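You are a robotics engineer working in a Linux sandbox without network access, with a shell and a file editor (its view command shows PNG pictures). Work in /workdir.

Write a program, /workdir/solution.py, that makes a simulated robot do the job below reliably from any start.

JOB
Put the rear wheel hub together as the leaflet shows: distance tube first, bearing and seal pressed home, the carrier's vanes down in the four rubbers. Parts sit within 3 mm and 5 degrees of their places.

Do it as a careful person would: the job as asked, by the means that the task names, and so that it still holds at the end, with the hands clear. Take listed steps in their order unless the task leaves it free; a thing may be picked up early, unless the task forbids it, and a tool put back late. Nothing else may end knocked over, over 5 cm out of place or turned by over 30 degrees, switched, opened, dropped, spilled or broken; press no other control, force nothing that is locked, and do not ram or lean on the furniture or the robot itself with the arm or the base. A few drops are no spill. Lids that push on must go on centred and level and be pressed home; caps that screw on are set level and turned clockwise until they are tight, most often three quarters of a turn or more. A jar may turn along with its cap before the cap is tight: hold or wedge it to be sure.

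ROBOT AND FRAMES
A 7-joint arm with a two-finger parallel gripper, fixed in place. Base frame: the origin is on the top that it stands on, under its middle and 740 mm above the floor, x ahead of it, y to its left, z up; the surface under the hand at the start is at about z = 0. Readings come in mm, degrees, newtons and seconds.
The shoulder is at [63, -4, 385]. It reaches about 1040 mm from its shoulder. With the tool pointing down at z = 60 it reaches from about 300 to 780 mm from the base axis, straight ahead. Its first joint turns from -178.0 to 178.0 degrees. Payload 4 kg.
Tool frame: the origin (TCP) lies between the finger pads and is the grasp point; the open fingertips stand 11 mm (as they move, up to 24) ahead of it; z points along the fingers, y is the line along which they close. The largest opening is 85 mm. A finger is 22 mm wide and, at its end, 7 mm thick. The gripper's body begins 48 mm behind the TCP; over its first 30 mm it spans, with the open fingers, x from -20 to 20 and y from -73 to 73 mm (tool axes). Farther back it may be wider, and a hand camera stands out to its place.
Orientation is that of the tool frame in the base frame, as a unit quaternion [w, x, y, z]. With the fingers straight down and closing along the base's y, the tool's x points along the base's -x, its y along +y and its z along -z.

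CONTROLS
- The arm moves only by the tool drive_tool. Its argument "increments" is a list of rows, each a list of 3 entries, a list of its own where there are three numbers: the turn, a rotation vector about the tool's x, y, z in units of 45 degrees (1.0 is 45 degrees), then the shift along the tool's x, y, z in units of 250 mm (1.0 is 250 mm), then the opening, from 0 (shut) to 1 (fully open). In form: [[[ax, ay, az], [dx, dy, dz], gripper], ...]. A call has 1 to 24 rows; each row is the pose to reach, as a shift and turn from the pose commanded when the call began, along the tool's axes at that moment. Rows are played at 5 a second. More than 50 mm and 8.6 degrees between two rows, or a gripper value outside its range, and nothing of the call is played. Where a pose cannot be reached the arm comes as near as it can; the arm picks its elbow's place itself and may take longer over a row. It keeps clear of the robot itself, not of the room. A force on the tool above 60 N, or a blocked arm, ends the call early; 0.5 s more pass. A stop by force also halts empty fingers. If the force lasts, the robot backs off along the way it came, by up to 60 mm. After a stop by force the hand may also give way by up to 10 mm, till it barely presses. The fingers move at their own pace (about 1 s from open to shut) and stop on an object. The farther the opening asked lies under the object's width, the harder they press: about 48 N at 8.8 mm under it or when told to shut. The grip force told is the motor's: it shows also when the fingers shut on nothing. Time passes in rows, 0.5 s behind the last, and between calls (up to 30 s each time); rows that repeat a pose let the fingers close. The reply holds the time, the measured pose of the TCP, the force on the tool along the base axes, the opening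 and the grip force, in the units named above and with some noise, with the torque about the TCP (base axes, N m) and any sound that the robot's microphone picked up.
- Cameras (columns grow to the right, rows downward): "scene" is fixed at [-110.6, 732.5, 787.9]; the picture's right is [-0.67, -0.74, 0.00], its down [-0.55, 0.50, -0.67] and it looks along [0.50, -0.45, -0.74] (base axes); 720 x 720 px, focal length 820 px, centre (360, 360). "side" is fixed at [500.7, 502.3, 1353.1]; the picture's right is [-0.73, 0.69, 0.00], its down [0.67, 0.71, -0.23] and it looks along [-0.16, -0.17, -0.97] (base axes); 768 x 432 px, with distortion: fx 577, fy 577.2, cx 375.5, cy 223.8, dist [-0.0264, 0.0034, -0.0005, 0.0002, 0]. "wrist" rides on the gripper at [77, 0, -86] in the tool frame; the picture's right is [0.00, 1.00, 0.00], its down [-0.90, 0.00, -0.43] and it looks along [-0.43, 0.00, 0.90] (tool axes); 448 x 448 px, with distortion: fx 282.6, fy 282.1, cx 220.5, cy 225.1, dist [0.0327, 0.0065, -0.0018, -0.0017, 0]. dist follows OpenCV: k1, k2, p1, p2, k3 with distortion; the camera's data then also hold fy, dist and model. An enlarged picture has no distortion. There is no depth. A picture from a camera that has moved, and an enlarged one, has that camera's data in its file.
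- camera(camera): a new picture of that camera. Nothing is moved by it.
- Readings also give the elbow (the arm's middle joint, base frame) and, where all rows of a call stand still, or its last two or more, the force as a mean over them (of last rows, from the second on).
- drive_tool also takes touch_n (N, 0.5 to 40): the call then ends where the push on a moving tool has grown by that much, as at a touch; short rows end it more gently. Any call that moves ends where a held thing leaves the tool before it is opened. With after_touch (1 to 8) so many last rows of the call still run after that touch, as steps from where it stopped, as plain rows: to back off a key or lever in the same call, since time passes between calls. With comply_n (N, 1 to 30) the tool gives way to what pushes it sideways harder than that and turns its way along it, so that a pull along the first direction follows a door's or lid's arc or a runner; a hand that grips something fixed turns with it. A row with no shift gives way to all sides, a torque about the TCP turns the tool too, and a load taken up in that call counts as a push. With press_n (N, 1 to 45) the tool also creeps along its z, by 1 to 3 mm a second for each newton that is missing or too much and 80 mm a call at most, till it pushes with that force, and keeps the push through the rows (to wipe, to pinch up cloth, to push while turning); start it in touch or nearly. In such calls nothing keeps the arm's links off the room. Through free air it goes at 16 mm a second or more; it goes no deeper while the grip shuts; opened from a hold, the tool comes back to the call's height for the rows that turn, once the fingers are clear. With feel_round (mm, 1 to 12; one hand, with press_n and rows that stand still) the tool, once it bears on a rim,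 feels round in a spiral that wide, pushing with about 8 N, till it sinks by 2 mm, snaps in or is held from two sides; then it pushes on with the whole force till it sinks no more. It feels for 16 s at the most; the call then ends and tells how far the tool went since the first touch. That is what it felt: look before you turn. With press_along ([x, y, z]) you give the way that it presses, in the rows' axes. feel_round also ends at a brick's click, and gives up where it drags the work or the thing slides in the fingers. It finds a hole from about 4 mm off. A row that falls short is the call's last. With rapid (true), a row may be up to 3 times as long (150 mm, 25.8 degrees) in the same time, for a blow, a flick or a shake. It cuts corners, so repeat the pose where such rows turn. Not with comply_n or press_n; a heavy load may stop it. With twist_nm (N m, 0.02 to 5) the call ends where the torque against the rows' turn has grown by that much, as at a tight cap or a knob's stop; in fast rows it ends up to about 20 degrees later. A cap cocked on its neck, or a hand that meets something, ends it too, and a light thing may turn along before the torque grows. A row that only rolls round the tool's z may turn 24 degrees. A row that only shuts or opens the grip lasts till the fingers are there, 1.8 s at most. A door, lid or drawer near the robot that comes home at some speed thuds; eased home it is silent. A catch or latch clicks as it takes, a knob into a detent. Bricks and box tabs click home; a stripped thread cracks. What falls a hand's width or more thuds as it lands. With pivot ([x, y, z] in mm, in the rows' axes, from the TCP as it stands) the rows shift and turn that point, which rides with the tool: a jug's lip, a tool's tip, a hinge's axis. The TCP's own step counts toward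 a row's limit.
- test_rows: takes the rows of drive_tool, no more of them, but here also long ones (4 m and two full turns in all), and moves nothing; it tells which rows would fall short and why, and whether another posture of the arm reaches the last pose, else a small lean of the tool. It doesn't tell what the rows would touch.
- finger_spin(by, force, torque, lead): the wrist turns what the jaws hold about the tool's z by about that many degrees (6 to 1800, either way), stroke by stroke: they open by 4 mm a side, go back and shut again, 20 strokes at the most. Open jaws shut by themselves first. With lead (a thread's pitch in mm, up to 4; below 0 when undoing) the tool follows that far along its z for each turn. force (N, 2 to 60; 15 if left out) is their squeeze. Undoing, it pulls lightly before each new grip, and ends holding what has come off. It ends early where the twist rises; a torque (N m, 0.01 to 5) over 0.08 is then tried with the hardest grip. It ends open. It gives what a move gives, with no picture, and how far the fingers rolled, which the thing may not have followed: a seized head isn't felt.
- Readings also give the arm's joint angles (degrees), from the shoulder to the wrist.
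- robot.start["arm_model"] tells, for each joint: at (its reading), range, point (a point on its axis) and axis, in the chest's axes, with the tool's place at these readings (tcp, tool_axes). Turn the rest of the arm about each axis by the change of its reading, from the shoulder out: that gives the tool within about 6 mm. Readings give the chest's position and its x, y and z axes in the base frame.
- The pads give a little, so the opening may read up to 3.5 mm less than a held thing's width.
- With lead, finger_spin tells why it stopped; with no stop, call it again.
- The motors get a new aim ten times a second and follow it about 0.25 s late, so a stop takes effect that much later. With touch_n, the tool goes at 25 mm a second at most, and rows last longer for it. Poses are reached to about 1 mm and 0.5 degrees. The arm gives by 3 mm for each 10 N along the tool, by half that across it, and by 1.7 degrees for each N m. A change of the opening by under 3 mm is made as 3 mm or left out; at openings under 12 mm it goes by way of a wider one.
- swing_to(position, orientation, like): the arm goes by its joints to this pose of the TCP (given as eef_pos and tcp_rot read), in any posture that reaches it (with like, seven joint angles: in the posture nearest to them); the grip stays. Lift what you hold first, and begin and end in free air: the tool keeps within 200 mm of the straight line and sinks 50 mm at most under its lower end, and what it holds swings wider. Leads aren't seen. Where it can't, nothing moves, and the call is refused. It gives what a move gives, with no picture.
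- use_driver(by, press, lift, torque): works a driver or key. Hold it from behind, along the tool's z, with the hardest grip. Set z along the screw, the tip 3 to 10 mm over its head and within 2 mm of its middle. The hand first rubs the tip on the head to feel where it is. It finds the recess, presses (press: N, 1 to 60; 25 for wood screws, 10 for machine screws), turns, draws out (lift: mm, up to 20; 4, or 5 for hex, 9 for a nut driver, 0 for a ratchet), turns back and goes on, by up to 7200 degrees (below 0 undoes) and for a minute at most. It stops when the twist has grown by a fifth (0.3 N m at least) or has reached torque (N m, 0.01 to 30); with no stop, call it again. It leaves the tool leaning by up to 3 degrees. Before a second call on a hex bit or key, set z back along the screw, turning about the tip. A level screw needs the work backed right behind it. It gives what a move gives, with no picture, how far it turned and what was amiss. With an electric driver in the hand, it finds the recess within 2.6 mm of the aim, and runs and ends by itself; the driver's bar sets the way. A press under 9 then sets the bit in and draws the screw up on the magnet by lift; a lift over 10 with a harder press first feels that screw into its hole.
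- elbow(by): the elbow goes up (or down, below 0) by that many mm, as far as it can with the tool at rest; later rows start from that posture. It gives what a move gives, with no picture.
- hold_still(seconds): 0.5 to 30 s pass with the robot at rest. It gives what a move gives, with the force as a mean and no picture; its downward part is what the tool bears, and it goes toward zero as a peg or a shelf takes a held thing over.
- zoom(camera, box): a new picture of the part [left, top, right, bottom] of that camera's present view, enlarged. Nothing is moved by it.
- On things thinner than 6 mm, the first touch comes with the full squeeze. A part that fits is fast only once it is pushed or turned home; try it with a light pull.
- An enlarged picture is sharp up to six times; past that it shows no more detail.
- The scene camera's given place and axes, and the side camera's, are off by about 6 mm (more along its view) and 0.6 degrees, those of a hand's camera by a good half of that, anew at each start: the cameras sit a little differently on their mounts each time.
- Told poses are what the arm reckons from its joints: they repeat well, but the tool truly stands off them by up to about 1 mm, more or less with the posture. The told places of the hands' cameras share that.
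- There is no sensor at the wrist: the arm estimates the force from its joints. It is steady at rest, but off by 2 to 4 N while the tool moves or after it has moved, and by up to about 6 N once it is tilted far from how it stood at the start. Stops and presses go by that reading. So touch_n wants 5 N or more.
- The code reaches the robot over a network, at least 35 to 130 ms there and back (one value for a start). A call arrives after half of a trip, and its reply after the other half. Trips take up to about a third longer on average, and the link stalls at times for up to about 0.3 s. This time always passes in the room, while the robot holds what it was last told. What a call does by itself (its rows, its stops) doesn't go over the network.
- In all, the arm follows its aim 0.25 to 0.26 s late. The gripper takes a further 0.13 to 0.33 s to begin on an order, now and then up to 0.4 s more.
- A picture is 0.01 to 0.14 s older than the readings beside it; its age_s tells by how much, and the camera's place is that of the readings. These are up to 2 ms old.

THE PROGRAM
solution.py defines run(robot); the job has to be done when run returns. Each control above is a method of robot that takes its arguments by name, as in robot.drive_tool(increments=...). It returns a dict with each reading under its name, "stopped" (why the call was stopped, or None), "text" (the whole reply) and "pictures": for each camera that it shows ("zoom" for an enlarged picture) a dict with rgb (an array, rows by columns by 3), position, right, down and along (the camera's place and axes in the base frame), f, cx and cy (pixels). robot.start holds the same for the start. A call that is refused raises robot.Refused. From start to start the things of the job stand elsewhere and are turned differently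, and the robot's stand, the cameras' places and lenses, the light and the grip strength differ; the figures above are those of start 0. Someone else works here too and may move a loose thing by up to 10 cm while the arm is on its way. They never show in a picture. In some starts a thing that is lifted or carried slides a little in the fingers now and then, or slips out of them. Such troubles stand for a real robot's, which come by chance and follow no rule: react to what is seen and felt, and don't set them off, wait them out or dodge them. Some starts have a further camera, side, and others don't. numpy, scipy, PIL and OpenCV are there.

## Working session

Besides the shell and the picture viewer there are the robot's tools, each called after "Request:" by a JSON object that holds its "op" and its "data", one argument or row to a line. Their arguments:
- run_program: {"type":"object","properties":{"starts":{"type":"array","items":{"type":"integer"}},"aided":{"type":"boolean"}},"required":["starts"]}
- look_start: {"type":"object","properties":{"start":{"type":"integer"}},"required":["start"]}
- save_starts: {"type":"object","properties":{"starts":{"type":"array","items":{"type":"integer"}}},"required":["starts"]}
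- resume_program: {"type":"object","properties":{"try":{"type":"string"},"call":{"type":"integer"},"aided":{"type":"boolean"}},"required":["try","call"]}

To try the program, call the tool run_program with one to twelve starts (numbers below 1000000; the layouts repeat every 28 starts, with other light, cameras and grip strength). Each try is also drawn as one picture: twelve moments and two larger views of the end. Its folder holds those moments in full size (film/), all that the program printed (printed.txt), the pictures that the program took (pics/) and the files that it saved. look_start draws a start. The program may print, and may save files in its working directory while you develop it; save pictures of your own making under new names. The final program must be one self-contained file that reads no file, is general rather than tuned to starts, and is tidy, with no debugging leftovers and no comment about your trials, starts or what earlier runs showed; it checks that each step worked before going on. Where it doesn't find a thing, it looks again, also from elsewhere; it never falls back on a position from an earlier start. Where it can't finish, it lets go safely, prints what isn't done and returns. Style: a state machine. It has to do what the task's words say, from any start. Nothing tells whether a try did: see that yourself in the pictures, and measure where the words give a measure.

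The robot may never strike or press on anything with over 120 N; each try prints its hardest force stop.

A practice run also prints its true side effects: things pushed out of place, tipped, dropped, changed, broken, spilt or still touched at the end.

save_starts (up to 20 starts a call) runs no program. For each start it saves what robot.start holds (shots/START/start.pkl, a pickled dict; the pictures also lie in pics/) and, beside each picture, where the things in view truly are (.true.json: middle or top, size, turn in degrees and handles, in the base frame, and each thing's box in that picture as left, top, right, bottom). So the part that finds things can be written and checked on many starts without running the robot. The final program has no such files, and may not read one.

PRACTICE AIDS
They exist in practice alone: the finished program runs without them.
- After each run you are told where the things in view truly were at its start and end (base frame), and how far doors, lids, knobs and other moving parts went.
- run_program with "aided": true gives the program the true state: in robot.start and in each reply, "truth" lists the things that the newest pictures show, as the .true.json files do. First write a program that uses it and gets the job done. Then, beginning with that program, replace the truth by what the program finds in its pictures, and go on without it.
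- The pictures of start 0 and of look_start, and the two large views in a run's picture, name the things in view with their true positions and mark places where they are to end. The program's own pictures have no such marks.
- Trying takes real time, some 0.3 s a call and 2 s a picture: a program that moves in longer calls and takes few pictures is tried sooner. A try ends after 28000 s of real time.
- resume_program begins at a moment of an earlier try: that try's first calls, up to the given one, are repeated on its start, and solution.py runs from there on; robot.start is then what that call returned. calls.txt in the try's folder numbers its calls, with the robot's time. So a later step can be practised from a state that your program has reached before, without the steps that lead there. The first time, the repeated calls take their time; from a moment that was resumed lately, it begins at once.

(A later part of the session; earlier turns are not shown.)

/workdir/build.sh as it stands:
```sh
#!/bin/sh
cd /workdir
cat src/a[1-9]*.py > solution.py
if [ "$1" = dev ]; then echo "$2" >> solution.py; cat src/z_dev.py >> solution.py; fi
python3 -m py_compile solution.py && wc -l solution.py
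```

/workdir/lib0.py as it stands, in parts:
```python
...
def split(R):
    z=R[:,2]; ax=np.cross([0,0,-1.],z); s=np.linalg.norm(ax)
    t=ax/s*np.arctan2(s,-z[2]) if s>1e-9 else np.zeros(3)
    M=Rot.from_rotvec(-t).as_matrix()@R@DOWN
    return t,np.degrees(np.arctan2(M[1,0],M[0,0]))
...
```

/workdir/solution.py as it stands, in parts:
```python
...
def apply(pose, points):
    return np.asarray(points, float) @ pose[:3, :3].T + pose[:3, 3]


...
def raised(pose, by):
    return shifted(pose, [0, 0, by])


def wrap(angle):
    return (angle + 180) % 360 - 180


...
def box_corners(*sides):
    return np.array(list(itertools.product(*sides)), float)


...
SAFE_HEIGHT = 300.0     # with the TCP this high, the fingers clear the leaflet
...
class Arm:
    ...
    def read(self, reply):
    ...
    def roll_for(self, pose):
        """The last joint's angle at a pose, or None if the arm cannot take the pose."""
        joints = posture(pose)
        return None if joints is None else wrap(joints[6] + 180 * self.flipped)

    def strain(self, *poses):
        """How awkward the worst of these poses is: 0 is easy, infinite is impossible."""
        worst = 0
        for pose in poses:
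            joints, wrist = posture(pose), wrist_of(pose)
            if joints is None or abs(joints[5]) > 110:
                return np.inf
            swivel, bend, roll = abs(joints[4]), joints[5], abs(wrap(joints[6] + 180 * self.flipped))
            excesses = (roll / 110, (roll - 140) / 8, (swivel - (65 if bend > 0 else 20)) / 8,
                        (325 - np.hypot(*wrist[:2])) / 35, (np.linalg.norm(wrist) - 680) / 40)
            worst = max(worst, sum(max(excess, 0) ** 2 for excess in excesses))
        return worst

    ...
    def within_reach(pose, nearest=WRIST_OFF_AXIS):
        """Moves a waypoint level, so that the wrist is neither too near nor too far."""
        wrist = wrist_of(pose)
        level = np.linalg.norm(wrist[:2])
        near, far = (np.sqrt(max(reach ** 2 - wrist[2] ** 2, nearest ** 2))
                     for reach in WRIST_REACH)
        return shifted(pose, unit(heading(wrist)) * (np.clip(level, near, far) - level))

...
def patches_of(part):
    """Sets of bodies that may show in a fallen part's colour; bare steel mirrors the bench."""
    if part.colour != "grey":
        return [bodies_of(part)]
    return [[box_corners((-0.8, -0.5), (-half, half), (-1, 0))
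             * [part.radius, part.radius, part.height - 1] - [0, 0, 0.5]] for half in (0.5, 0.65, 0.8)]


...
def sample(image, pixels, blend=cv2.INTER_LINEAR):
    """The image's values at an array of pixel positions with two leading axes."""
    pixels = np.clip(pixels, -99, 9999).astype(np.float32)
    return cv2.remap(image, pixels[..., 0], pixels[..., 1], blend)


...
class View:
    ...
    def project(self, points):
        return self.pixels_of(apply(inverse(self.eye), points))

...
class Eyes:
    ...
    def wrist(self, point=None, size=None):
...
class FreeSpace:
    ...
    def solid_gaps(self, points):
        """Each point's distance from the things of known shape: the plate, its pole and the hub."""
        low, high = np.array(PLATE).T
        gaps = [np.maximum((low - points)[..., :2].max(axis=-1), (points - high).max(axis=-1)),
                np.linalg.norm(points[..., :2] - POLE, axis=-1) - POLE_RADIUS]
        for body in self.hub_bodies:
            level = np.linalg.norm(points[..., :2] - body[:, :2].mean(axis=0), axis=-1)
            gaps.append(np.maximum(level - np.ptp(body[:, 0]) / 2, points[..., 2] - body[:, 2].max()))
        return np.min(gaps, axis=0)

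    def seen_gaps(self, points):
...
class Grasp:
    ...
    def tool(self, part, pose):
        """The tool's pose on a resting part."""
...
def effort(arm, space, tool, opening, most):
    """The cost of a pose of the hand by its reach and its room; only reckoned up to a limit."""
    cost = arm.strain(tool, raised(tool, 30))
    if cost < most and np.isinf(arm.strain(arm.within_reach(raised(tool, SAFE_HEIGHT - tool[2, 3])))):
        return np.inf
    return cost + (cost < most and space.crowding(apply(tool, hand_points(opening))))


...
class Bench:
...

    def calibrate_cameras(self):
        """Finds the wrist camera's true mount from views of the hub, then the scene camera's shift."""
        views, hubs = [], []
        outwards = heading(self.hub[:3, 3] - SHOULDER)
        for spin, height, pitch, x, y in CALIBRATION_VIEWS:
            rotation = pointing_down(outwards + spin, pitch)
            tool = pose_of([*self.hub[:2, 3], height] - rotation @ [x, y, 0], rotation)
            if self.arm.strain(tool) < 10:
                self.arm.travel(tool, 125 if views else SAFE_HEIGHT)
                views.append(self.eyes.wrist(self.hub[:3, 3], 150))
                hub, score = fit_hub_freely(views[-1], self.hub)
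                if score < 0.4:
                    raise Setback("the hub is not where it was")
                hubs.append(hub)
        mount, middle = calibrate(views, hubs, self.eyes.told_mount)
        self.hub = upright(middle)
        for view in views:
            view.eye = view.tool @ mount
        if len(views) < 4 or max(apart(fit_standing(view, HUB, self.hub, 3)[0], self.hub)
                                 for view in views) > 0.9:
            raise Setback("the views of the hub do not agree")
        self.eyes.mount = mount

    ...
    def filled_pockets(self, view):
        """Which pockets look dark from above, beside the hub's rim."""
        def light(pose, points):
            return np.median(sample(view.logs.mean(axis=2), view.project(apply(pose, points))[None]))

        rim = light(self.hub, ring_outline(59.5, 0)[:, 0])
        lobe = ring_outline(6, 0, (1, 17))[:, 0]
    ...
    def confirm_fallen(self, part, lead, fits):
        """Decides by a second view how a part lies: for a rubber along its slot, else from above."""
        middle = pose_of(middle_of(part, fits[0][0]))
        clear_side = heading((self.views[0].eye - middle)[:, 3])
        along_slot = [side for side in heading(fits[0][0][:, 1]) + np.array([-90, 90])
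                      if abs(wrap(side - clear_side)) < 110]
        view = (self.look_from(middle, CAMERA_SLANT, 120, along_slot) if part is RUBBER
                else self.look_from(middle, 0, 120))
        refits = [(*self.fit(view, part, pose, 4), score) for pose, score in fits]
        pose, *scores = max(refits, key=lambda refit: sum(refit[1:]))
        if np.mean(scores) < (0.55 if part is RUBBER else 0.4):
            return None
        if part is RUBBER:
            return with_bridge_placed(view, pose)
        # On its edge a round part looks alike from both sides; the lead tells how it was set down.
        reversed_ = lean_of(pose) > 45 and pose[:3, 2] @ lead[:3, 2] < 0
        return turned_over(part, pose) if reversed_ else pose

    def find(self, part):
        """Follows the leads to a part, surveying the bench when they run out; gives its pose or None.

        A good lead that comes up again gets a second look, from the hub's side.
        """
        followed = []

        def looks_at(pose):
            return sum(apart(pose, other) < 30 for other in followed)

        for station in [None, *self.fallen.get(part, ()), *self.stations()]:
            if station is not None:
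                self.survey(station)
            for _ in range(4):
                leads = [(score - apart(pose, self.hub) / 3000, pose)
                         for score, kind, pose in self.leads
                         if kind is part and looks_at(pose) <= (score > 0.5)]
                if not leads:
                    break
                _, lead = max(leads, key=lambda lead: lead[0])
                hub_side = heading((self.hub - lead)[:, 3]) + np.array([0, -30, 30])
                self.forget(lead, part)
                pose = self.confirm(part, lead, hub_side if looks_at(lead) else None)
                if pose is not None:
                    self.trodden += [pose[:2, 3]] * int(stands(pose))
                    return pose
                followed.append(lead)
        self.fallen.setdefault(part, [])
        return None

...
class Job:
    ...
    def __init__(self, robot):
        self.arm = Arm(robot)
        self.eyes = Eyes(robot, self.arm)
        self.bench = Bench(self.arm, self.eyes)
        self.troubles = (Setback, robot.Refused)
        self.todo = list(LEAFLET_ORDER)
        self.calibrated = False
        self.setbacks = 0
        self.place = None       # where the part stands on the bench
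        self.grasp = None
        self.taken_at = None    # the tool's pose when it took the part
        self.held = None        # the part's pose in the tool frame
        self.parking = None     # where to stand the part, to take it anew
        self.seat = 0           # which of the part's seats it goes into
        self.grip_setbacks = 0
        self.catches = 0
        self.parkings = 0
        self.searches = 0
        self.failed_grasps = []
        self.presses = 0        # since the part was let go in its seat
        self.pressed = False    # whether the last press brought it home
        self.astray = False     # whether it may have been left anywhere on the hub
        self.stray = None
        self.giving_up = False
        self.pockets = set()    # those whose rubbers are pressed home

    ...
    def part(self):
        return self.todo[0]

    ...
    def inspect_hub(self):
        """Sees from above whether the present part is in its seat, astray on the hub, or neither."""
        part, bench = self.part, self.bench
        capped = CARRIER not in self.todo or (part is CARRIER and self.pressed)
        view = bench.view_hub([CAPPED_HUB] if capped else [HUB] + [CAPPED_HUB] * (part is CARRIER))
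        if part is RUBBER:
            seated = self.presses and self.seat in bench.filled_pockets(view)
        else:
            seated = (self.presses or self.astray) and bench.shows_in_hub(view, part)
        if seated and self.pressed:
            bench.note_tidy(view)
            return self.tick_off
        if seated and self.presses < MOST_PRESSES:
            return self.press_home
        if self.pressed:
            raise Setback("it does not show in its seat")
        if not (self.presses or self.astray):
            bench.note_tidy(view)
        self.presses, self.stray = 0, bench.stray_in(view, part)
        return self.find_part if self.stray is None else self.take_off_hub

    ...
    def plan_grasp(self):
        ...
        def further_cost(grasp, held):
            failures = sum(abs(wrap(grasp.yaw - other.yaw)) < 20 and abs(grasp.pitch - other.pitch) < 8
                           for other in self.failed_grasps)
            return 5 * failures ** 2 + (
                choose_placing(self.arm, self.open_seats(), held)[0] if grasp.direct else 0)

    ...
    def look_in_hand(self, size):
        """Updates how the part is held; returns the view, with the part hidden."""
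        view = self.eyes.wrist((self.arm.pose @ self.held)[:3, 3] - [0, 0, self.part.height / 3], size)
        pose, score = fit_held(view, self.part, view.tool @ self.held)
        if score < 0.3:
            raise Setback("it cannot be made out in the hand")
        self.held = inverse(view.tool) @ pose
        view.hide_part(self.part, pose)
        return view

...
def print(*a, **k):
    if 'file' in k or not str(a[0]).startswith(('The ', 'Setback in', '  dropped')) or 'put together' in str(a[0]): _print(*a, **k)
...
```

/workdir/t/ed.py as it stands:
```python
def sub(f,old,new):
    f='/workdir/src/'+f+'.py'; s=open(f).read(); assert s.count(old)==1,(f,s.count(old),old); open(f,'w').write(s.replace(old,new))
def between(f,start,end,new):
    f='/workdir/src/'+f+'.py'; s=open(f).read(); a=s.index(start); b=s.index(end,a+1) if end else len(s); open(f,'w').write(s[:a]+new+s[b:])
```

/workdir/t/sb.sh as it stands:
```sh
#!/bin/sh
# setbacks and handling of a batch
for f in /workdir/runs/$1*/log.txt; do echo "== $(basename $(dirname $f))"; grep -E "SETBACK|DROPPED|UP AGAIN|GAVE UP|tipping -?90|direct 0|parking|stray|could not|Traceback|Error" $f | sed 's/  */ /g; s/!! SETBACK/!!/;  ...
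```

```bash
cd /workdir && t/sb.sh 043 14
```

```text
== 043_start168
== 043_start169
 216.5 grasp yaw 330 pitch 22 tipping 0 w 73 direct 0 t0.0 gaps 21 30 solid 22
 222.8 parking [ 570.6 -168.9 14. ] up [0. 0. 1.] of 81 strain 0.0 t0.1 gaps 25 21 solid 52
 485.6 !! it is not in the fingers
 493.7 stray None f062 [('carrier', array([365.6, 101.7, 27. ]), 0)]
 518.5 !! it is not in the fingers
 526.4 stray None f068 [('carrier', array([380.6, 95.9, 27. ]), 0)]
== 043_start170
 125.1 !! it is no longer where it was
 519.9 grasp yaw 15 pitch -16 tipping 0 w 21 direct 0 t0.0 gaps 99 57 solid 182
 525.3 parking [666.9 216.4 4.5] up [ 0. -0. 1.] of 153 strain 0.0 t0.2 gaps 99 99 solid 55
== 043_start171
 250.2 !! it is not in the fingers
 257.5 stray None f037 [('rubber', array([162.3, -44.9, 14. ]), 0), ('rubber', array([-4.7, 40.1, 72. ]), 0), ('rubber', array([-2
 410.0 grasp yaw 315 pitch 22 tipping 0 w 73 direct 0 t0.0 gaps 23 -3 solid 45
 419.8 parking [432.7 374.9 14. ] up [0. 0. 1.] of 63 strain 0.0 t0.1 gaps 43 18 solid 47
 591.6 grasp yaw 90 pitch 16 tipping 0 w 21 direct 0 t0.0 gaps 69 38 solid 7
 602.3 parking [458.4 375.4 4.5] up [-0. -0. 1.] of 114 strain 0.0 t0.2 gaps 62 25 solid 53
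 707.5 !! it is no longer where it was
 750.8 !! it is not in the fingers
 763.6 !! the fingers do not feel it in its seat
 770.0 stray None f109 [('collar', array([-424.3, 120.9, 12. ]), 90)]
 792.2 grasp yaw 415 pitch 0 tipping 0 w 25 direct 0 t0.0 gaps 99 99 solid 37
 800.2 parking [233.3 275.1 12.4] up [-0.9 0.5 0. ] of 118 strain 0.0 t0.3 gaps 99 99 solid 54
 820.9 !! it is not in the fingers
 833.2 !! the fingers do not feel it in its seat
== 043_start172
 197.2 !! it is no longer where it was
 342.1 grasp yaw 251 pitch 10 tipping 0 w 73 direct 0 t0.0 gaps 40 66 solid 80
 346.9 parking [ 250.3 -345. 14. ] up [0. 0. 1.] of 64 strain 0.0 t0.1 gaps 78 76 solid 44
== 043_start173
 484.5 grasp yaw 330 pitch -28 tipping 0 w 21 direct 0 t0.0 gaps 97 12 solid 161
 489.0 parking [ 615.7 -201.6 4.5] up [0. 0. 1.] of 127 strain 0.0 t0.2 gaps 99 44 solid 28
== 043_start174
 125.9 !! it is no longer where it was
 328.7 grasp yaw 23 pitch 5 tipping 0 w 73 direct 0 t0.0 gaps 40 40 solid 10
 333.9 parking [577.8 -8.2 14. ] up [0. 0. 1.] of 84 strain 0.0 t0.1 gaps 79 14 solid 78
== 043_start175
 338.6 grasp yaw 303 pitch 0 tipping 0 w 73 direct 0 t0.0 gaps 60 28 solid 21
 342.5 parking [ 408.7 -112.9 14. ] up [0. 0. 1.] of 68 strain 0.0 t0.1 gaps 36 34 solid 84
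== 043_start176
 122.1 !! it is not in the fingers
 129.1 stray None f022 [('bearing', array([ 101.2, -111.4, 6. ]), 0)]
 255.6 grasp yaw 56 pitch 0 tipping 0 w 73 direct 0 t0.0 gaps 55 40 solid 21
 260.9 parking [408.8 24.4 14. ] up [0. 0. 1.] of 39 strain 0.0 t0.0 gaps 54 54 solid 38
 466.3 !! it is not in the fingers
 474.1 stray None f061 [('rubber', array([-27.7, 29.6, 72. ]), 0), ('rubber', array([-257.7, -77.4, 15. ]), 90), ('rubber', array(
 506.3 grasp yaw 11 pitch 16 tipping 0 w 73 direct 0 t0.0 gaps 90 91 solid 60
 516.2 parking [383.7 -25.6 15.4] up [-0.2 -1. 0. ] of 98 strain 0.0 t0.3 gaps 99 99 solid 36
 575.9 grasp yaw 260 pitch 37 tipping -90 w 73 direct 0 t0.0 gaps 99 99 solid 143
 580.0 parking [634.2 74.3 14. ] up [-0. -0. 1.] of 98 strain 2.7 t0.2 gaps 49 39 solid 41
== 043_start177
 112.0 grasp yaw 345 pitch -16 tipping 0 w 37 direct 0 t0.0 gaps 70 43 solid 151
 116.1 parking [ 573.1 -396.5 6. ] up [ 0. -0. 1.] of 61 strain 0.0 t0.0 gaps 49 78 solid 25
 342.5 !! it is not in the fingers
 350.0 stray None f036 [('rubber', array([-179.5, 122.5, 14. ]), 0), ('rubber', array([-138.5, -119.5, 15. ]), 90), ('rubber', arr
 620.5 grasp yaw 314 pitch 0 tipping 0 w 28 direct 0 t0.0 gaps 99 99 solid 49
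 624.0 parking [ 222. -317.1 15.4] up [ 0.9 -0.5 0. ] of 47 strain 0.3 t0.1 gaps 64 96 solid 100
 676.3 grasp yaw 330 pitch 37 tipping -90 w 73 direct 0 t0.0 gaps 77 84 solid 40
 684.0 parking [ 521.8 -392.1 14. ] up [-0. 0. 1.] of 45 strain 1.6 t0.1 gaps 16 9 solid 10
 946.6 !! it is not in the fingers
 959.6 !! the fingers do not feel it in its seat
 965.9 stray None f123 [('collar', array([-316.4, -37.8, 13. ]), 180)]
== 043_start178
 171.8 grasp yaw 264 pitch 0 tipping 0 w 73 direct 0 t0.0 gaps 38 45 solid 16
 180.7 parking [ 502.5 -122. 14. ] up [0. 0. 1.] of 65 strain 0.1 t0.1 gaps 23 23 solid 38
 291.9 grasp yaw 294 pitch 10 tipping 0 w 73 direct 0 t0.0 gaps 99 27 solid 42
 303.8 parking [ 177.2 -421.9 14. ] up [0. 0. 1.] of 83 strain 0.0 t0.1 gaps 44 43 solid 149
 468.1 grasp yaw 533 pitch -28 tipping 0 w 25 direct 0 t0.0 gaps 29 -19 solid 35
 474.0 parking [ 302.5 -421.9 14. ] up [ 0. -0. 1.] of 115 strain 0.0 t0.1 gaps 89 63 solid 51
== 043_start179
 68.1 !! it is not in the fingers
 75.6 stray None f014 [('tube', array([346.7, 50.9, 10. ]), 90)]
 103.8 grasp yaw 0 pitch -10 tipping 0 w 20 direct 0 t0.0 gaps 47 35 solid 185
 108.3 parking [443.3 -43.9 10. ] up [1. 0. 0.] of 134 strain 0.0 t0.3 gaps 23 18 solid 90
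 157.1 grasp yaw 0 pitch 0 tipping 0 w 20 direct 0 t0.0 gaps 24 24 solid 84
 160.5 parking [417.8 -93.9 10. ] up [ 0.9 -0.3 0. ] of 138 strain 0.0 t0.1 gaps 27 99 solid 137
 183.1 !! it is not in the fingers
 190.0 stray None f022 [('tube', array([ 5.8, -262.2, 10. ]), 90)]
 207.1 grasp yaw 345 pitch 37 tipping -90 w 20 direct 0 t0.0 gaps 52 60 solid 141
 212.3 parking [668.2 131.2 27.5] up [-0. 0. -1.] of 123 strain 0.0 t0.1 gaps 20 32 solid 37
 552.6 grasp yaw 405 pitch 28 tipping 0 w 25 direct 0 t0.0 gaps 62 40 solid 28
 564.5 parking [418.3 -19. 14. ] up [-0. 0. 1.] of 107 strain 0.0 t0.1 gaps 72 37 solid 68
 584.1 !! it is not in the fingers
 590.7 stray None f067 [('rubber', array([-22.2, -33.1, 72. ]), 0), ('rubber', array([-33.2, 21.9, 72. ]), 0), ('rubber', array([ 
```

```bash
cd /workdir && grep -n "FIND_PART collar" runs/043_start179/log.txt | head; awk '/FIND_PART collar/{f=1} f' runs/043_start179/log.txt | cut -c1-200 | head -70
```

```text
665:1009.0 FIND_PART collar call 688
696:1042.0 FIND_PART collar call 714
793:1141.3 FIND_PART collar call 810
878:1222.7 FIND_PART collar call 897
1009.0 FIND_PART collar call 688
1012.0    travel [655.2 -57.  300.8] y-5.4 l0.2 q [-4 44  3 60 -2 76  2]
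1012.0    note wrist [('coll', 0.92, 559, -47)]
1012.0    fit_standing collar [559.4 -48.2  25. ] y0.0 l0.0 moved [ 0.2 -0.7  0. ] s0.93 err [ 0.4 -0.2 -0.5] yaw -82.0 tilt 0 f110
1012.0 PLAN_GRASP collar call 691
1014.3    travel [510.6 -43.4 300.2] y-5.3 l14.8 q [ -4  17   2 110  -1  38   2]
1014.3    grasp yaw 0 pitch 0 tipping 0 w 25 aside 0 direct 1 t0.0 gaps 99 71 solid 133
1014.3 APPROACH collar call 693
1018.3    travel [559.6 -48.   94.2] y0.1 l0.1 q [-5 49  1 95 -1 36  7]
1018.3    fit_standing collar [559.4 -47.5  25. ] y0.0 l0.0 moved [-0.1  0.7  0. ] s0.91 err [ 0.4  0.5 -0.5] yaw -82.0 tilt 0 f111
1021.4    settle res [-0.4  0.2 -0. ] [-0.3 -0.1 -0.1]
1024.2    lower left 0.2 push 1.1 at [559.2 -47.3  55.1] off [-0.2  0.2] 
1024.2    fit_standing collar [559.6 -47.6  25. ] y0.0 l0.0 moved [ 0.2 -0.1  0. ] s0.83 err [ 0.6  0.4 -0.5] yaw -82.0 tilt 0 f112
1028.2    settle res [ 0.3  0.6 -0. ] [-0.3 -0.1 -0.1]
1029.7    lower left -0.0 push 1.2 at [559.6 -47.6  39.1] off [-0. -0.] 
1029.7 TAKE collar call 706
1031.7    grip (0.0,) w 24.3 f 49 
1032.8 CARRY collar call 708
1034.4    ~ drive_tool heard thud
stopped in row 6: the held thing left the too stop stopped in row 6: the held thing left the tool; the commanded pose is now the measured one w 0.0 [559.5, -47.7, 151.4]
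1034.4 !! SETBACK it is not in the fingers
1034.4 RECOVER collar call 709
1035.6    ~ drive_tool heard thud, thud stop None w 0.0 [559.6, -47.6, 151.6]
1035.6    grip (0.0,) w 0.0 f 39 
1037.2    grip (6.0,) w 6.1 f 0 
1039.5 INSPECT_HUB collar call 712
1042.0    travel [387.4 164.7 300.7] y26.6 l10.1 q [ 16  10 -12 119   3  42  -3]
1042.0    fit_standing hub with its carrier [418.3 180.8 120. ] y-34.1 l0.0 moved [-0.1  0.   0. ] s0.78 err [  0.3   0.8 -33. ] yaw 146.0 tilt 0 f113
1042.0    fit_standing collar [420.2 182.6 135.3] y-34.1 l0.0 moved [1.9 1.8 0. ] s0.75 err [-163.8  931.6  850.8] yaw 2.0 tilt 90 f114
1042.0    shows_in_hub collar False tint 0.00
1042.0    stray None f115 [('collar', array([ 165.7, -929.8, -728. ]), 90)]
1042.0 FIND_PART collar call 714
1044.9    travel [609.5 -52.4 300. ] y-5.3 l9.9 q [-4 31  2 85 -2 54  2]
1044.9    note wrist []
1044.9    note scene [('tube', 0.26, 130, -117), ('tube', 0.25, 144, -113)]
1044.9    note wrist []
1044.9    note scene []
1044.9    note wrist []
1044.9    note scene [('carr', 0.4, 420, 388)]
1044.9    note wrist []
1044.9    note scene [('carr', 0.4, 420, 388)]
1044.9    note wrist [('rubb', 0.27, 169, -264)]
1054.8    travel [442.8 193.2 301.2] y26.8 l9.9 q [ 19  17 -10 109   5  45  -4]
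1054.8    note wrist [('carr', 0.39, 400, 380), ('carr', 0.36, 418, 382)]
1054.8    note scene [('tube', 0.24, 130, -117)]
1054.8    note scene []
1054.8    note scene [('carr', 0.4, 420, 388), ('rubb', 0.28, 92, -27)]
1054.8    note scene [('carr', 0.39, 420, 388)]
1063.1    travel [587.8 424.3 300.3] y39.0 l9.9 q [ 34  49 -11  52   9  70  -4]
1063.1    note wrist [('tube', 0.45, 341, 543), ('carr', 0.31, 424, 390)]
1063.1    note scene [('tube', 0.25, 130, -117)]
1063.1    note wrist [('tube', 0.55, 401, 493)]
1063.1    note scene []
1063.1    note wrist [('tube', 0.33, 341, 545), ('carr', 0.31, 426, 390)]
1063.1    note scene [('carr', 0.38, 420, 388)]
1063.1    note wrist []
1063.1    note scene [('carr', 0.37, 420, 388)]
1063.1    note wrist []
1074.6    travel [310.5 445.8 300.3] y60.7 l10.0 q [ 48  28 -18  93  11  51  -9]
1074.6    note wrist []
1074.6    note scene [('tube', 0.26, 144, -112), ('tube', 0.25, 130, -117)]
1074.6    note wrist []
1074.6    note scene []
1074.6    note wrist []
1074.6    note scene [('carr', 0.39, 420, 388), ('rubb', 0.35, 379, 521), ('rubb', 0.34, 377, 522), ('rubb', 0.3, 372, 508)]
1074.6    note wrist []
1074.6    note scene [('carr', 0.39, 420, 388)]
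1074.6    note wrist []
1085.7    travel [168.9 239.9 300.8] y65.8 l9.8 q [ 45  11 -23 118   4  62  -5]
1085.7    note wrist []
```

```bash
cd /workdir && ./build.sh && awk 'length>100{print FILENAME": "FNR": "length}' src/a*.py; cat > /tmp/unused.py <<'EOF'
import ast,collections
src=open('/workdir/solution.py').read(); t=ast.parse(src)
loads=collections.Counter()
for n in ast.walk(t):
    if isinstance(n,ast.Name) and isinstance(n.ctx,ast.Load): loads[n.id]+=1
    if isinstance(n,ast.Attribute) and isinstance(n.ctx,ast.Load): loads[n.attr]+=1
defs=set()
for n in ast.walk(t):
    if isinstance(n,(ast.FunctionDef,ast.ClassDef)): defs.add(n.name)
    if isinstance(n,ast.Name) and isinstance(n.ctx,ast.Store): defs.add(n.id)
    if isinstance(n,ast.Attribute) and isinstance(n.ctx,ast.Store): defs.add(n.attr)
    if isinstance(n,ast.arg): defs.add(n.arg)
    if isinstance(n,ast.alias): defs.add((n.asname or n.name).split('.')[0])
print('unused',[d for d in defs if not loads[d]])
# unused locals / args
for f in ast.walk(t):
    if isinstance(f,ast.FunctionDef):
        st={n.id for n in ast.walk(f) if isinstance(n,ast.Name) and isinstance(n.ctx,ast.Store)}|{a.arg for a in f.args.args}
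        ld={n.id for n in ast.walk(f) if isinstance(n,ast.Name) and isinstance(n.ctx,ast.Load)}
        if st-ld-{'_','self'}: print(f.name,st-ld-{'_','self'})
import builtins
allnames={n.id for n in ast.walk(t) if isinstance(n,ast.Name) and isinstance(n.ctx,ast.Load)}
print('undefined',[n for n in allnames if n not in defs and not hasattr(builtins,n)])
L=src.split('\n')
for i,l in enumerate(L):
    if (l.startswith(('def ','class ','# ---','@')) and i>2 and not L[i-1].startswith('@') and not (L[i-1]=='' and (L[i-2]=='' or L[i-2].startswith('# ---')))): print('blank',i+1,l)
    if l!=l.rstrip(): print('trail',i+1)
EOF
python3 /tmp/unused.py
```

```text
1838 solution.py
src/a2_arm.py: 117: 101
src/a3_parts.py: 143: 103
src/a7_plan.py: 48: 102
src/a7_plan.py: 139: 102
src/a8_bench.py: 67: 103
src/a8_bench.py: 124: 101
src/a8_bench.py: 236: 101
src/a8_bench.py: 254: 102
src/a9_job.py: 70: 101
src/a9_job.py: 151: 103
src/a9_job.py: 214: 103
unused ['_', '__init__']
undefined ['trouble']
```

```bash
cd /workdir && cat > /tmp/e2.py <<'EOF'
exec(open('/workdir/t/ed.py').read())
sub('a2_arm','''            swivel, bend, roll = abs(joints[4]), joints[5], abs(wrap(joints[6] + 180 * self.flipped))
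''','''            swivel, bend, roll = abs(joints[4]), joints[5], abs(self.roll_for(pose))
''')
sub('a3_parts','''    return [[box_corners((-0.8, -0.5), (-half, half), (-1, 0))
             * [part.radius, part.radius, part.height - 1] - [0, 0, 0.5]] for half in (0.5, 0.65, 0.8)]
''','''    size = [part.radius, part.radius, part.height - 1]
    return [[box_corners((-0.8, -0.5), (-half, half), (-1, 0)) * size - [0, 0, 0.5]]
            for half in (0.5, 0.65, 0.8)]
''')
sub('a7_plan','''            gaps.append(np.maximum(level - np.ptp(body[:, 0]) / 2, points[..., 2] - body[:, 2].max()))
''','''            gaps.append(np.maximum(level - np.ptp(body[:, 0]) / 2,
                                   points[..., 2] - body[:, 2].max()))
''')
sub('a7_plan','''    cost = arm.strain(tool, raised(tool, 30))
    if cost < most and np.isinf(arm.strain(arm.within_reach(raised(tool, SAFE_HEIGHT - tool[2, 3])))):
''','''    cost, overhead = arm.strain(tool, raised(tool, 30)), raised(tool, SAFE_HEIGHT - tool[2, 3])
    if cost < most and np.isinf(arm.strain(arm.within_reach(overhead))):
''')
sub('a8_bench','''"""Finds the wrist camera's true mount from views of the hub, then the scene camera's shift."""''','''"""Finds the wrist camera's true mount from several views of the hub."""''')
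sub('a8_bench','def calibrate_cameras(self)','def calibrate_wrist(self)')
sub('a9_job','calibrate_cameras','calibrate_wrist')
sub('a8_bench','''        def light(pose, points):
            return np.median(sample(view.logs.mean(axis=2), view.project(apply(pose, points))[None]))
''','''        def light(pose, points):
            pixels = view.project(apply(pose, points))
            return np.median(sample(view.logs.mean(axis=2), pixels[None]))
''')
sub('a8_bench','''"""Decides by a second view how a part lies: for a rubber along its slot, else from above."""''','''"""Decides how a part lies by a second view: along a rubber's slot, else from above."""''')
sub('a8_bench','''"""Follows the leads to a part, surveying the bench when they run out; gives its pose or None.

        A good lead that comes up again gets a second look, from the hub's side.''','''"""The part's pose, or None. Follows the leads and surveys the bench when they run out.

        A good lead that comes up again gets a second look, from the hub's side.''')
sub('a9_job','''"""Sees from above whether the present part is in its seat, astray on the hub, or neither."""''','''"""Sees from above whether the present part is seated, astray on the hub, or neither."""''')
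sub('a9_job','''            failures = sum(abs(wrap(grasp.yaw - other.yaw)) < 20 and abs(grasp.pitch - other.pitch) < 8
                           for other in self.failed_grasps)
''','''            failures = sum(abs(wrap(grasp.yaw - other.yaw)) < 20
                           and abs(grasp.pitch - other.pitch) < 8 for other in self.failed_grasps)
''')
sub('a9_job','''        view = self.eyes.wrist((self.arm.pose @ self.held)[:3, 3] - [0, 0, self.part.height / 3], size)
''','''        top = (self.arm.pose @ self.held)[:3, 3]
        view = self.eyes.wrist(top - [0, 0, self.part.height / 3], size)
''')
sub('a9_job','''        self.troubles = (Setback, robot.Refused)
''','''        # The last two arise where a picture shows too little to fit anything to.
        self.troubles = (Setback, robot.Refused, ValueError, cv2.error)
''')
EOF
python3 /tmp/e2.py; for f in src/a[1-9]*.py; do echo "$f $(tail -c 30 $f | od -c | tail -3 | head -2 | tr -s ' ' | tr '\n' ' ' | cut -c1-120)"; done; ./build.sh && awk 'length>100{print FILENAME": "FNR": "length}' src/a*.py; python3 /tmp/unused.py; grep -n -B3 '^# ------' solution.py | cut -c1-90
```

```text
src/a1_base.py 0000000 l s . p r o d u c t ( * s i d e 0000020 s ) ) , f l o a t ) \n \n \n 
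src/a2_arm.py 0000000 e i f s e l f . s t o p p e 0000020 d e l s e g o a l \n \n \n 
src/a3_parts.py 0000000 i d e d e l s e a b s ( p o 0000020 s e [ 2 , 2 ] ) ) ) \n \n \n 
src/a4_view.py 0000000 * b o x ) ) ) \n  0000020 r e t u r n v i e w \n \n \n 
src/a5_fit.py 0000000 [ : 6 ] ) , m i d d l e +  0000020 n u m b e r s [ 6 : ] \n \n \n 
src/a6_find.py 0000000 ) > 0 ] = 0 \n r 0000020 e t u r n f o u n d \n \n \n 
src/a7_plan.py 0000000 o f s i g h t " ) \n  0000020 r e t u r n b e s t \n \n \n 
src/a8_bench.py 0000000 - r o o m ) i f r o o m [ i 0000020 n d e x ] > 1 0 ] \n \n \n 
src/a9_job.py 0000000 ( r o b o t ) : \n J o b 0000020 ( r o b o t ) . r u n ( ) \n 
1843 solution.py
unused ['_', '__init__']
undefined ['trouble']
17-    """A step did not go as planned; the state machine recovers from it."""
18-
19-
20:# ---------------------------------------------------------------- poses
--
97-    return np.array(list(itertools.product(*sides)), float)
98-
99-
100:# ---------------------------------------------------------------- arm and hand
--
350-                self.aim = self.pose if self.stopped else goal
351-
352-
353:# ---------------------------------------------------------------- the parts
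--
515-    return round(1 - (pose[2, 2] if part.sided else abs(pose[2, 2])))
516-
517-
518:# ---------------------------------------------------------------- pictures
--
626-        return view
627-
628-
629:# ---------------------------------------------------------------- fitting outlines to
--
767-    return told_mount @ twist(numbers[:6]), middle + numbers[6:]
768-
769-
770:# ---------------------------------------------------------------- finding things on t
--
941-    return found
942-
943-
944:# ---------------------------------------------------------------- planning
--
1162-    return best
1163-
1164-
1165:# ---------------------------------------------------------------- keeping track of t
--
1468-                       for index in np.argsort(-room) if room[index] > 10]
1469-
1470-
1471:# ---------------------------------------------------------------- the state machine
```

```bash
cd /workdir && cat > /tmp/e3.py <<'EOF'
exec(open('/workdir/t/ed.py').read())
sub('a2_arm','''            swivel, bend, roll = abs(joints[4]), joints[5], abs(self.roll_for(pose))
''','''            swivel, bend = abs(joints[4]), joints[5]
            roll = abs(wrap(joints[6] + 180 * self.flipped))
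''')
EOF
python3 /tmp/e3.py; ./build.sh; grep -c "development only" solution.py; rm -rf src_bak7; cp -r src src_bak7
```

```text
1844 solution.py
0
```

Request:
{"op": "run_program", "data": {
  "starts": [14,15,16,17,18,19,20]
}}

```text
start 14: the program ran to its end; ended at 669 s after 494 calls; force stops 0; side effects: none; picture: runs/044_start14/film.png
truly, at the start (base frame, mm): rear wheel hub middle [402.0, -166.0, 39.0], turned 172.0 degrees; long distance tube middle [548.0, -184.0, 28.0], turned 69.0 degrees; sprocket carrier middle [223.0, -173.0, 27.0], turned -176.0 degrees; gold axle collar middle [621.0, -19.0, 13.0], turned -155.0 degrees; black damper rubber middle [540.0, 24.0, 14.0], turned -105.0 degrees; black damper rubber middle [699.0, 22.0, 14.0], turned -92.0 degrees; black damper rubber middle [700.0, -161.0, 14.0], turned 115.0 degrees; black damper rubber middle [568.0, -116.0, 14.0], turned -132.0 degrees; wheel bearing middle [354.0, 38.0, 6.0], turned -10.0 degrees; brown dust seal middle [248.0, 34.0, 5.0], turned -15.0 degrees; white guide shoe middle [880.0, -104.0, 9.0], turned -90.0 degrees
truly, at the end (base frame, mm): rear wheel hub middle [402.0, -166.0, 39.0], turned 172.0 degrees; long distance tube middle [403.0, -166.0, 42.0], turned 48.0 degrees; sprocket carrier middle [403.0, -166.0, 93.0], turned 172.0 degrees; gold axle collar middle [403.0, -166.0, 123.0], turned -179.0 degrees; black damper rubber middle [443.0, -171.0, 72.0], turned -8.0 degrees; black damper rubber middle [363.0, -160.0, 72.0], turned 172.0 degrees; black damper rubber middle [409.0, -125.0, 72.0], turned 81.0 degrees; black damper rubber middle [397.0, -206.0, 72.0], turned -98.0 degrees; wheel bearing middle [402.0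, -166.0, 76.0], turned -31.0 degrees; brown dust seal middle [403.0, -166.0, 120.0], turned -54.0 degrees; leaflet middle [412.0, -437.0, 133.0], turned -178.0 degrees
The distance tube is in its place.
The bearing is in its place.
The rubber is in its place.
The rubber is in its place.
The rubber is in its place.
The rubber is in its place.
The sprocket carrier is in its place.
Setback in take: it is not in the fingers.
The dust seal is in its place.
The collar is in its place.
The hub is put together.

start 15: the program ran to its end; ended at 639 s after 467 calls; force stops 1, the hardest at 60 N; side effects: none; picture: runs/044_start15/film.png
truly, at the start (base frame, mm): rear wheel hub middle [422.0, 116.0, 39.0], turned 171.0 degrees; long distance tube middle [624.0, 159.0, 28.0], turned 7.0 degrees; sprocket carrier middle [601.0, 323.0, 27.0], turned 135.0 degrees; gold axle collar middle [540.0, 41.0, 13.0], turned 155.0 degrees; black damper rubber middle [421.0, -163.0, 14.0], turned 138.0 degrees; black damper rubber middle [308.0, -20.0, 14.0], turned -13.0 degrees; black damper rubber middle [499.0, -34.0, 14.0], turned 109.0 degrees; black damper rubber middle [318.0, -131.0, 14.0], turned 154.0 degrees; wheel bearing middle [601.0, 100.0, 6.0], turned -48.0 degrees; brown dust seal middle [740.0, 231.0, 5.0], turned -103.0 degrees; leaflet middle [302.0, 360.0, 133.0], turned 43.0 degrees
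truly, at the end (base frame, mm): rear wheel hub middle [423.0, 118.0, 39.0], turned 168.0 degrees; long distance tube middle [423.0, 119.0, 42.0], turned 5.0 degrees; sprocket carrier middle [423.0, 118.0, 93.0], turned 78.0 degrees; gold axle collar middle [422.0, 118.0, 123.0], turned 173.0 degrees; black damper rubber middle [384.0, 127.0, 72.0], turned 168.0 degrees; black damper rubber middle [415.0, 79.0, 72.0], turned -101.0 degrees; black damper rubber middle [431.0, 158.0, 72.0], turned 78.0 degrees; black damper rubber middle [462.0, 110.0, 72.0], turned -11.0 degrees; wheel bearing middle [423.0, 118.0, 76.0], turned -45.0 degrees; brown dust seal middle [423.0, 118.0, 120.0], turned -144.0 degrees; leaflet middle [302.0, 360.0, 133.0], turned 43.0 degrees
The distance tube is in its place.
The bearing is in its place.
The rubber is in its place.
The rubber is in its place.
The rubber is in its place.
The rubber is in its place.
The sprocket carrier is in its place.
The dust seal is in its place.
The collar is in its place.
The hub is put together.

start 16: the program ran to its end; ended at 605 s after 447 calls; force stops 0; side effects: none; picture: runs/044_start16/film.png
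truly, at the start (base frame, mm): rear wheel hub middle [505.0, 121.0, 39.0], turned -142.0 degrees; long distance tube middle [652.0, 145.0, 28.0], turned -24.0 degrees; sprocket carrier middle [641.0, 338.0, 27.0], turned 123.0 degrees; gold axle collar middle [382.0, 68.0, 13.0], turned 3.0 degrees; black damper rubber middle [427.0, -13.0, 14.0], turned -62.0 degrees; black damper rubber middle [371.0, -113.0, 14.0], turned -34.0 degrees; black damper rubber middle [283.0, -221.0, 14.0], turned 9.0 degrees; black damper rubber middle [318.0, 18.0, 14.0], turned 158.0 degrees; wheel bearing middle [679.0, 50.0, 6.0], turned -143.0 degrees; brown dust seal middle [603.0, 195.0, 5.0], turned -26.0 degrees
truly, at the end (base frame, mm): rear wheel hub middle [505.0, 121.0, 39.0], turned -142.0 degrees; long distance tube middle [506.0, 121.0, 42.0], turned -28.0 degrees; sprocket carrier middle [505.0, 121.0, 93.0], turned 128.0 degrees; gold axle collar middle [504.0, 120.0, 123.0], turned 26.0 degrees; black damper rubber middle [530.0, 89.0, 72.0], turned -52.0 degrees; black damper rubber middle [473.0, 96.0, 72.0], turned -141.0 degrees; black damper rubber middle [537.0, 146.0, 72.0], turned 37.0 degrees; black damper rubber middle [480.0, 152.0, 72.0], turned 128.0 degrees; wheel bearing middle [505.0, 121.0, 76.0], turned -134.0 degrees; brown dust seal middle [505.0, 121.0, 120.0], turned -36.0 degrees; leaflet middle [284.0, 398.0, 133.0], turned 35.0 degrees
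The distance tube is in its place.
The bearing is in its place.
The rubber is in its place.
The rubber is in its place.
The rubber is in its place.
The rubber is in its place.
The sprocket carrier is in its place.
The dust seal is in its place.
The collar is in its place.
The hub is put together.

start 17: the program ran to its end; ended at 648 s after 495 calls; force stops 0; side effects: none; picture: runs/044_start17/film.png
truly, at the start (base frame, mm): rear wheel hub middle [435.0, 189.0, 39.0], turned 47.0 degrees; long distance tube middle [358.0, -24.0, 28.0], turned 136.0 degrees; sprocket carrier middle [612.0, 392.0, 27.0], turned 147.0 degrees; gold axle collar middle [518.0, -19.0, 13.0], turned -114.0 degrees; black damper rubber middle [293.0, 137.0, 14.0], turned 60.0 degrees; black damper rubber middle [324.0, 48.0, 14.0], turned -38.0 degrees; black damper rubber middle [579.0, 116.0, 14.0], turned -169.0 degrees; black damper rubber middle [419.0, 15.0, 14.0], turned -84.0 degrees; wheel bearing middle [510.0, 74.0, 6.0], turned -50.0 degrees; brown dust seal middle [679.0, 207.0, 5.0], turned 106.0 degrees
truly, at the end (base frame, mm): rear wheel hub middle [506.0, 221.0, 39.0], turned 47.0 degrees; long distance tube middle [506.0, 221.0, 42.0], turned 171.0 degrees; sprocket carrier middle [507.0, 222.0, 93.0], turned 137.0 degrees; gold axle collar middle [507.0, 222.0, 123.0], turned -82.0 degrees; black damper rubber middle [534.0, 251.0, 72.0], turned 47.0 degrees; black damper rubber middle [537.0, 194.0, 72.0], turned -42.0 degrees; black damper rubber middle [477.0, 248.0, 72.0], turned 137.0 degrees; black damper rubber middle [479.0, 191.0, 72.0], turned -132.0 degrees; wheel bearing middle [506.0, 221.0, 76.0], turned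 -33.0 degrees; brown dust seal middle [507.0, 222.0, 120.0], turned 122.0 degrees; leaflet middle [272.0, 370.0, 133.0], turned 50.0 degrees
Setback in calibrate: the hub is not where it was.
Setback in take: it is not in the fingers.
The distance tube is in its place.
The bearing is in its place.
The rubber is in its place.
The rubber is in its place.
The rubber is in its place.
The rubber is in its place.
The sprocket carrier is in its place.
Setback in carry: it is not in the fingers.
The dust seal is in its place.
The collar is in its place.
The hub is put together.

start 18: the program ran to its end; ended at 624 s after 471 calls; force stops 0; side effects: none; picture: runs/044_start18/film.png
truly, at the start (base frame, mm): rear wheel hub middle [488.0, -261.0, 39.0], turned 166.0 degrees; long distance tube middle [340.0, -280.0, 28.0], turned -50.0 degrees; sprocket carrier middle [716.0, -280.0, 27.0], turned -71.0 degrees; gold axle collar middle [411.0, -120.0, 13.0], turned -152.0 degrees; black damper rubber middle [500.0, -412.0, 14.0], turned 158.0 degrees; black damper rubber middle [236.0, -302.0, 14.0], turned 16.0 degrees; black damper rubber middle [305.0, -173.0, 14.0], turned -1.0 degrees; black damper rubber middle [160.0, -210.0, 14.0], turned -161.0 degrees; wheel bearing middle [724.0, -414.0, 6.0], turned -97.0 degrees; brown dust seal middle [537.0, -133.0, 5.0], turned -19.0 degrees
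truly, at the end (base frame, mm): rear wheel hub middle [488.0, -261.0, 39.0], turned 166.0 degrees; long distance tube middle [487.0, -261.0, 42.0], turned -40.0 degrees; sprocket carrier middle [489.0, -261.0, 93.0], turned -104.0 degrees; gold axle collar middle [489.0, -261.0, 123.0], turned -164.0 degrees; black damper rubber middle [478.0, -300.0, 72.0], turned -104.0 degrees; black damper rubber middle [527.0, -271.0, 72.0], turned -15.0 degrees; black damper rubber middle [498.0, -222.0, 72.0], turned 76.0 degrees; black damper rubber middle [449.0, -252.0, 72.0], turned 166.0 degrees; wheel bearing middle [488.0, -261.0, 76.0], turned -137.0 degrees; brown dust seal middle [489.0, -261.0, 120.0], turned 1.0 degrees; leaflet middle [442.0, 47.0, 133.0], turned -6.0 degrees
The distance tube is in its place.
The bearing is in its place.
The rubber is in its place.
The rubber is in its place.
The rubber is in its place.
The rubber is in its place.
The sprocket carrier is in its place.
The dust seal is in its place.
The collar is in its place.
The hub is put together.

start 19: the program ran to its end; ended at 827 s after 555 calls; force stops 0; side effects: none; picture: runs/044_start19/film.png
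truly, at the start (base frame, mm): rear wheel hub middle [159.0, 407.0, 39.0], turned 89.0 degrees; long distance tube middle [274.0, 326.0, 28.0], turned 178.0 degrees; sprocket carrier middle [159.0, 585.0, 27.0], turned -178.0 degrees; gold axle collar middle [349.0, 405.0, 13.0], turned 38.0 degrees; black damper rubber middle [293.0, 238.0, 14.0], turned -42.0 degrees; black damper rubber middle [193.0, 24.0, 14.0], turned 94.0 degrees; black damper rubber middle [119.0, 238.0, 14.0], turned 88.0 degrees; black damper rubber middle [183.0, 159.0, 14.0], turned -121.0 degrees; wheel bearing middle [289.0, 544.0, 6.0], turned -91.0 degrees; brown dust seal middle [196.0, 765.0, 5.0], turned -80.0 degrees; leaflet middle [-83.0, 485.0, 133.0], turned 104.0 degrees
truly, at the end (base frame, mm): rear wheel hub middle [159.0, 407.0, 39.0], turned 89.0 degrees; long distance tube middle [158.0, 407.0, 42.0], turned -163.0 degrees; sprocket carrier middle [159.0, 408.0, 93.0], turned 178.0 degrees; gold axle collar middle [159.0, 408.0, 123.0], turned 51.0 degrees; black damper rubber middle [158.0, 367.0, 72.0], turned -91.0 degrees; black damper rubber middle [160.0, 448.0, 72.0], turned 88.0 degrees; black damper rubber middle [119.0, 409.0, 72.0], turned 179.0 degrees; black damper rubber middle [199.0, 407.0, 72.0], turned -1.0 degrees; wheel bearing middle [159.0, 407.0, 76.0], turned -93.0 degrees; brown dust seal middle [159.0, 408.0, 120.0], turned -78.0 degrees; leaflet middle [-83.0, 485.0, 133.0], turned 104.0 degrees
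The distance tube is in its place.
The bearing is in its place.
The rubber is in its place.
The rubber is in its place.
The rubber is in its place.
The rubber is in its place.
The sprocket carrier is in its place.
The dust seal is in its place.
The collar is in its place.
The hub is put together.

start 20: the program ran to its end; ended at 604 s after 438 calls; force stops 0; side effects: none; picture: runs/044_start20/film.png
truly, at the start (base frame, mm): rear wheel hub middle [457.0, 202.0, 39.0], turned 144.0 degrees; long distance tube middle [812.0, 361.0, 28.0], turned -26.0 degrees; sprocket carrier middle [595.0, 343.0, 27.0], turned 53.0 degrees; gold axle collar middle [425.0, 13.0, 13.0], turned 17.0 degrees; black damper rubber middle [413.0, -68.0, 14.0], turned 74.0 degrees; black damper rubber middle [315.0, 42.0, 14.0], turned 59.0 degrees; black damper rubber middle [273.0, -115.0, 14.0], turned 94.0 degrees; black damper rubber middle [173.0, 49.0, 14.0], turned -66.0 degrees; wheel bearing middle [723.0, 187.0, 6.0], turned -5.0 degrees; brown dust seal middle [592.0, 160.0, 5.0], turned -111.0 degrees
truly, at the end (base frame, mm): rear wheel hub middle [457.0, 202.0, 39.0], turned 144.0 degrees; long distance tube middle [457.0, 202.0, 42.0], turned -36.0 degrees; sprocket carrier middle [458.0, 202.0, 93.0], turned 54.0 degrees; gold axle collar middle [458.0, 202.0, 123.0], turned 39.0 degrees; black damper rubber middle [481.0, 235.0, 72.0], turned 54.0 degrees; black damper rubber middle [424.0, 226.0, 72.0], turned 144.0 degrees; black damper rubber middle [433.0, 170.0, 72.0], turned -127.0 degrees; black damper rubber middle [490.0, 179.0, 72.0], turned -35.0 degrees; wheel bearing middle [457.0, 202.0, 76.0], turned 3.0 degrees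; brown dust seal middle [458.0, 202.0, 120.0], turned -95.0 degrees; leaflet middle [275.0, 402.0, 133.0], turned 36.0 degrees
The distance tube is in its place.
The bearing is in its place.
The rubber is in its place.
The rubber is in its place.
The rubber is in its place.
The rubber is in its place.
The sprocket carrier is in its place.
The dust seal is in its place.
The collar is in its place.
The hub is put together.
```

```bash
cd /workdir && ls runs/044_start15 | head; grep -n -i "stop\|force" runs/044_start15/calls.txt | head -20; sed -n 1,5p runs/044_start15/calls.txt | cut -c1-200
```

```text
calls.txt
film
film.png
pics
printed.txt
solution.py
1 0.1 s camera
2 0.2 s camera
3 0.2 s zoom
4 5.4 s drive_tool
5 6.3 s elbow
```

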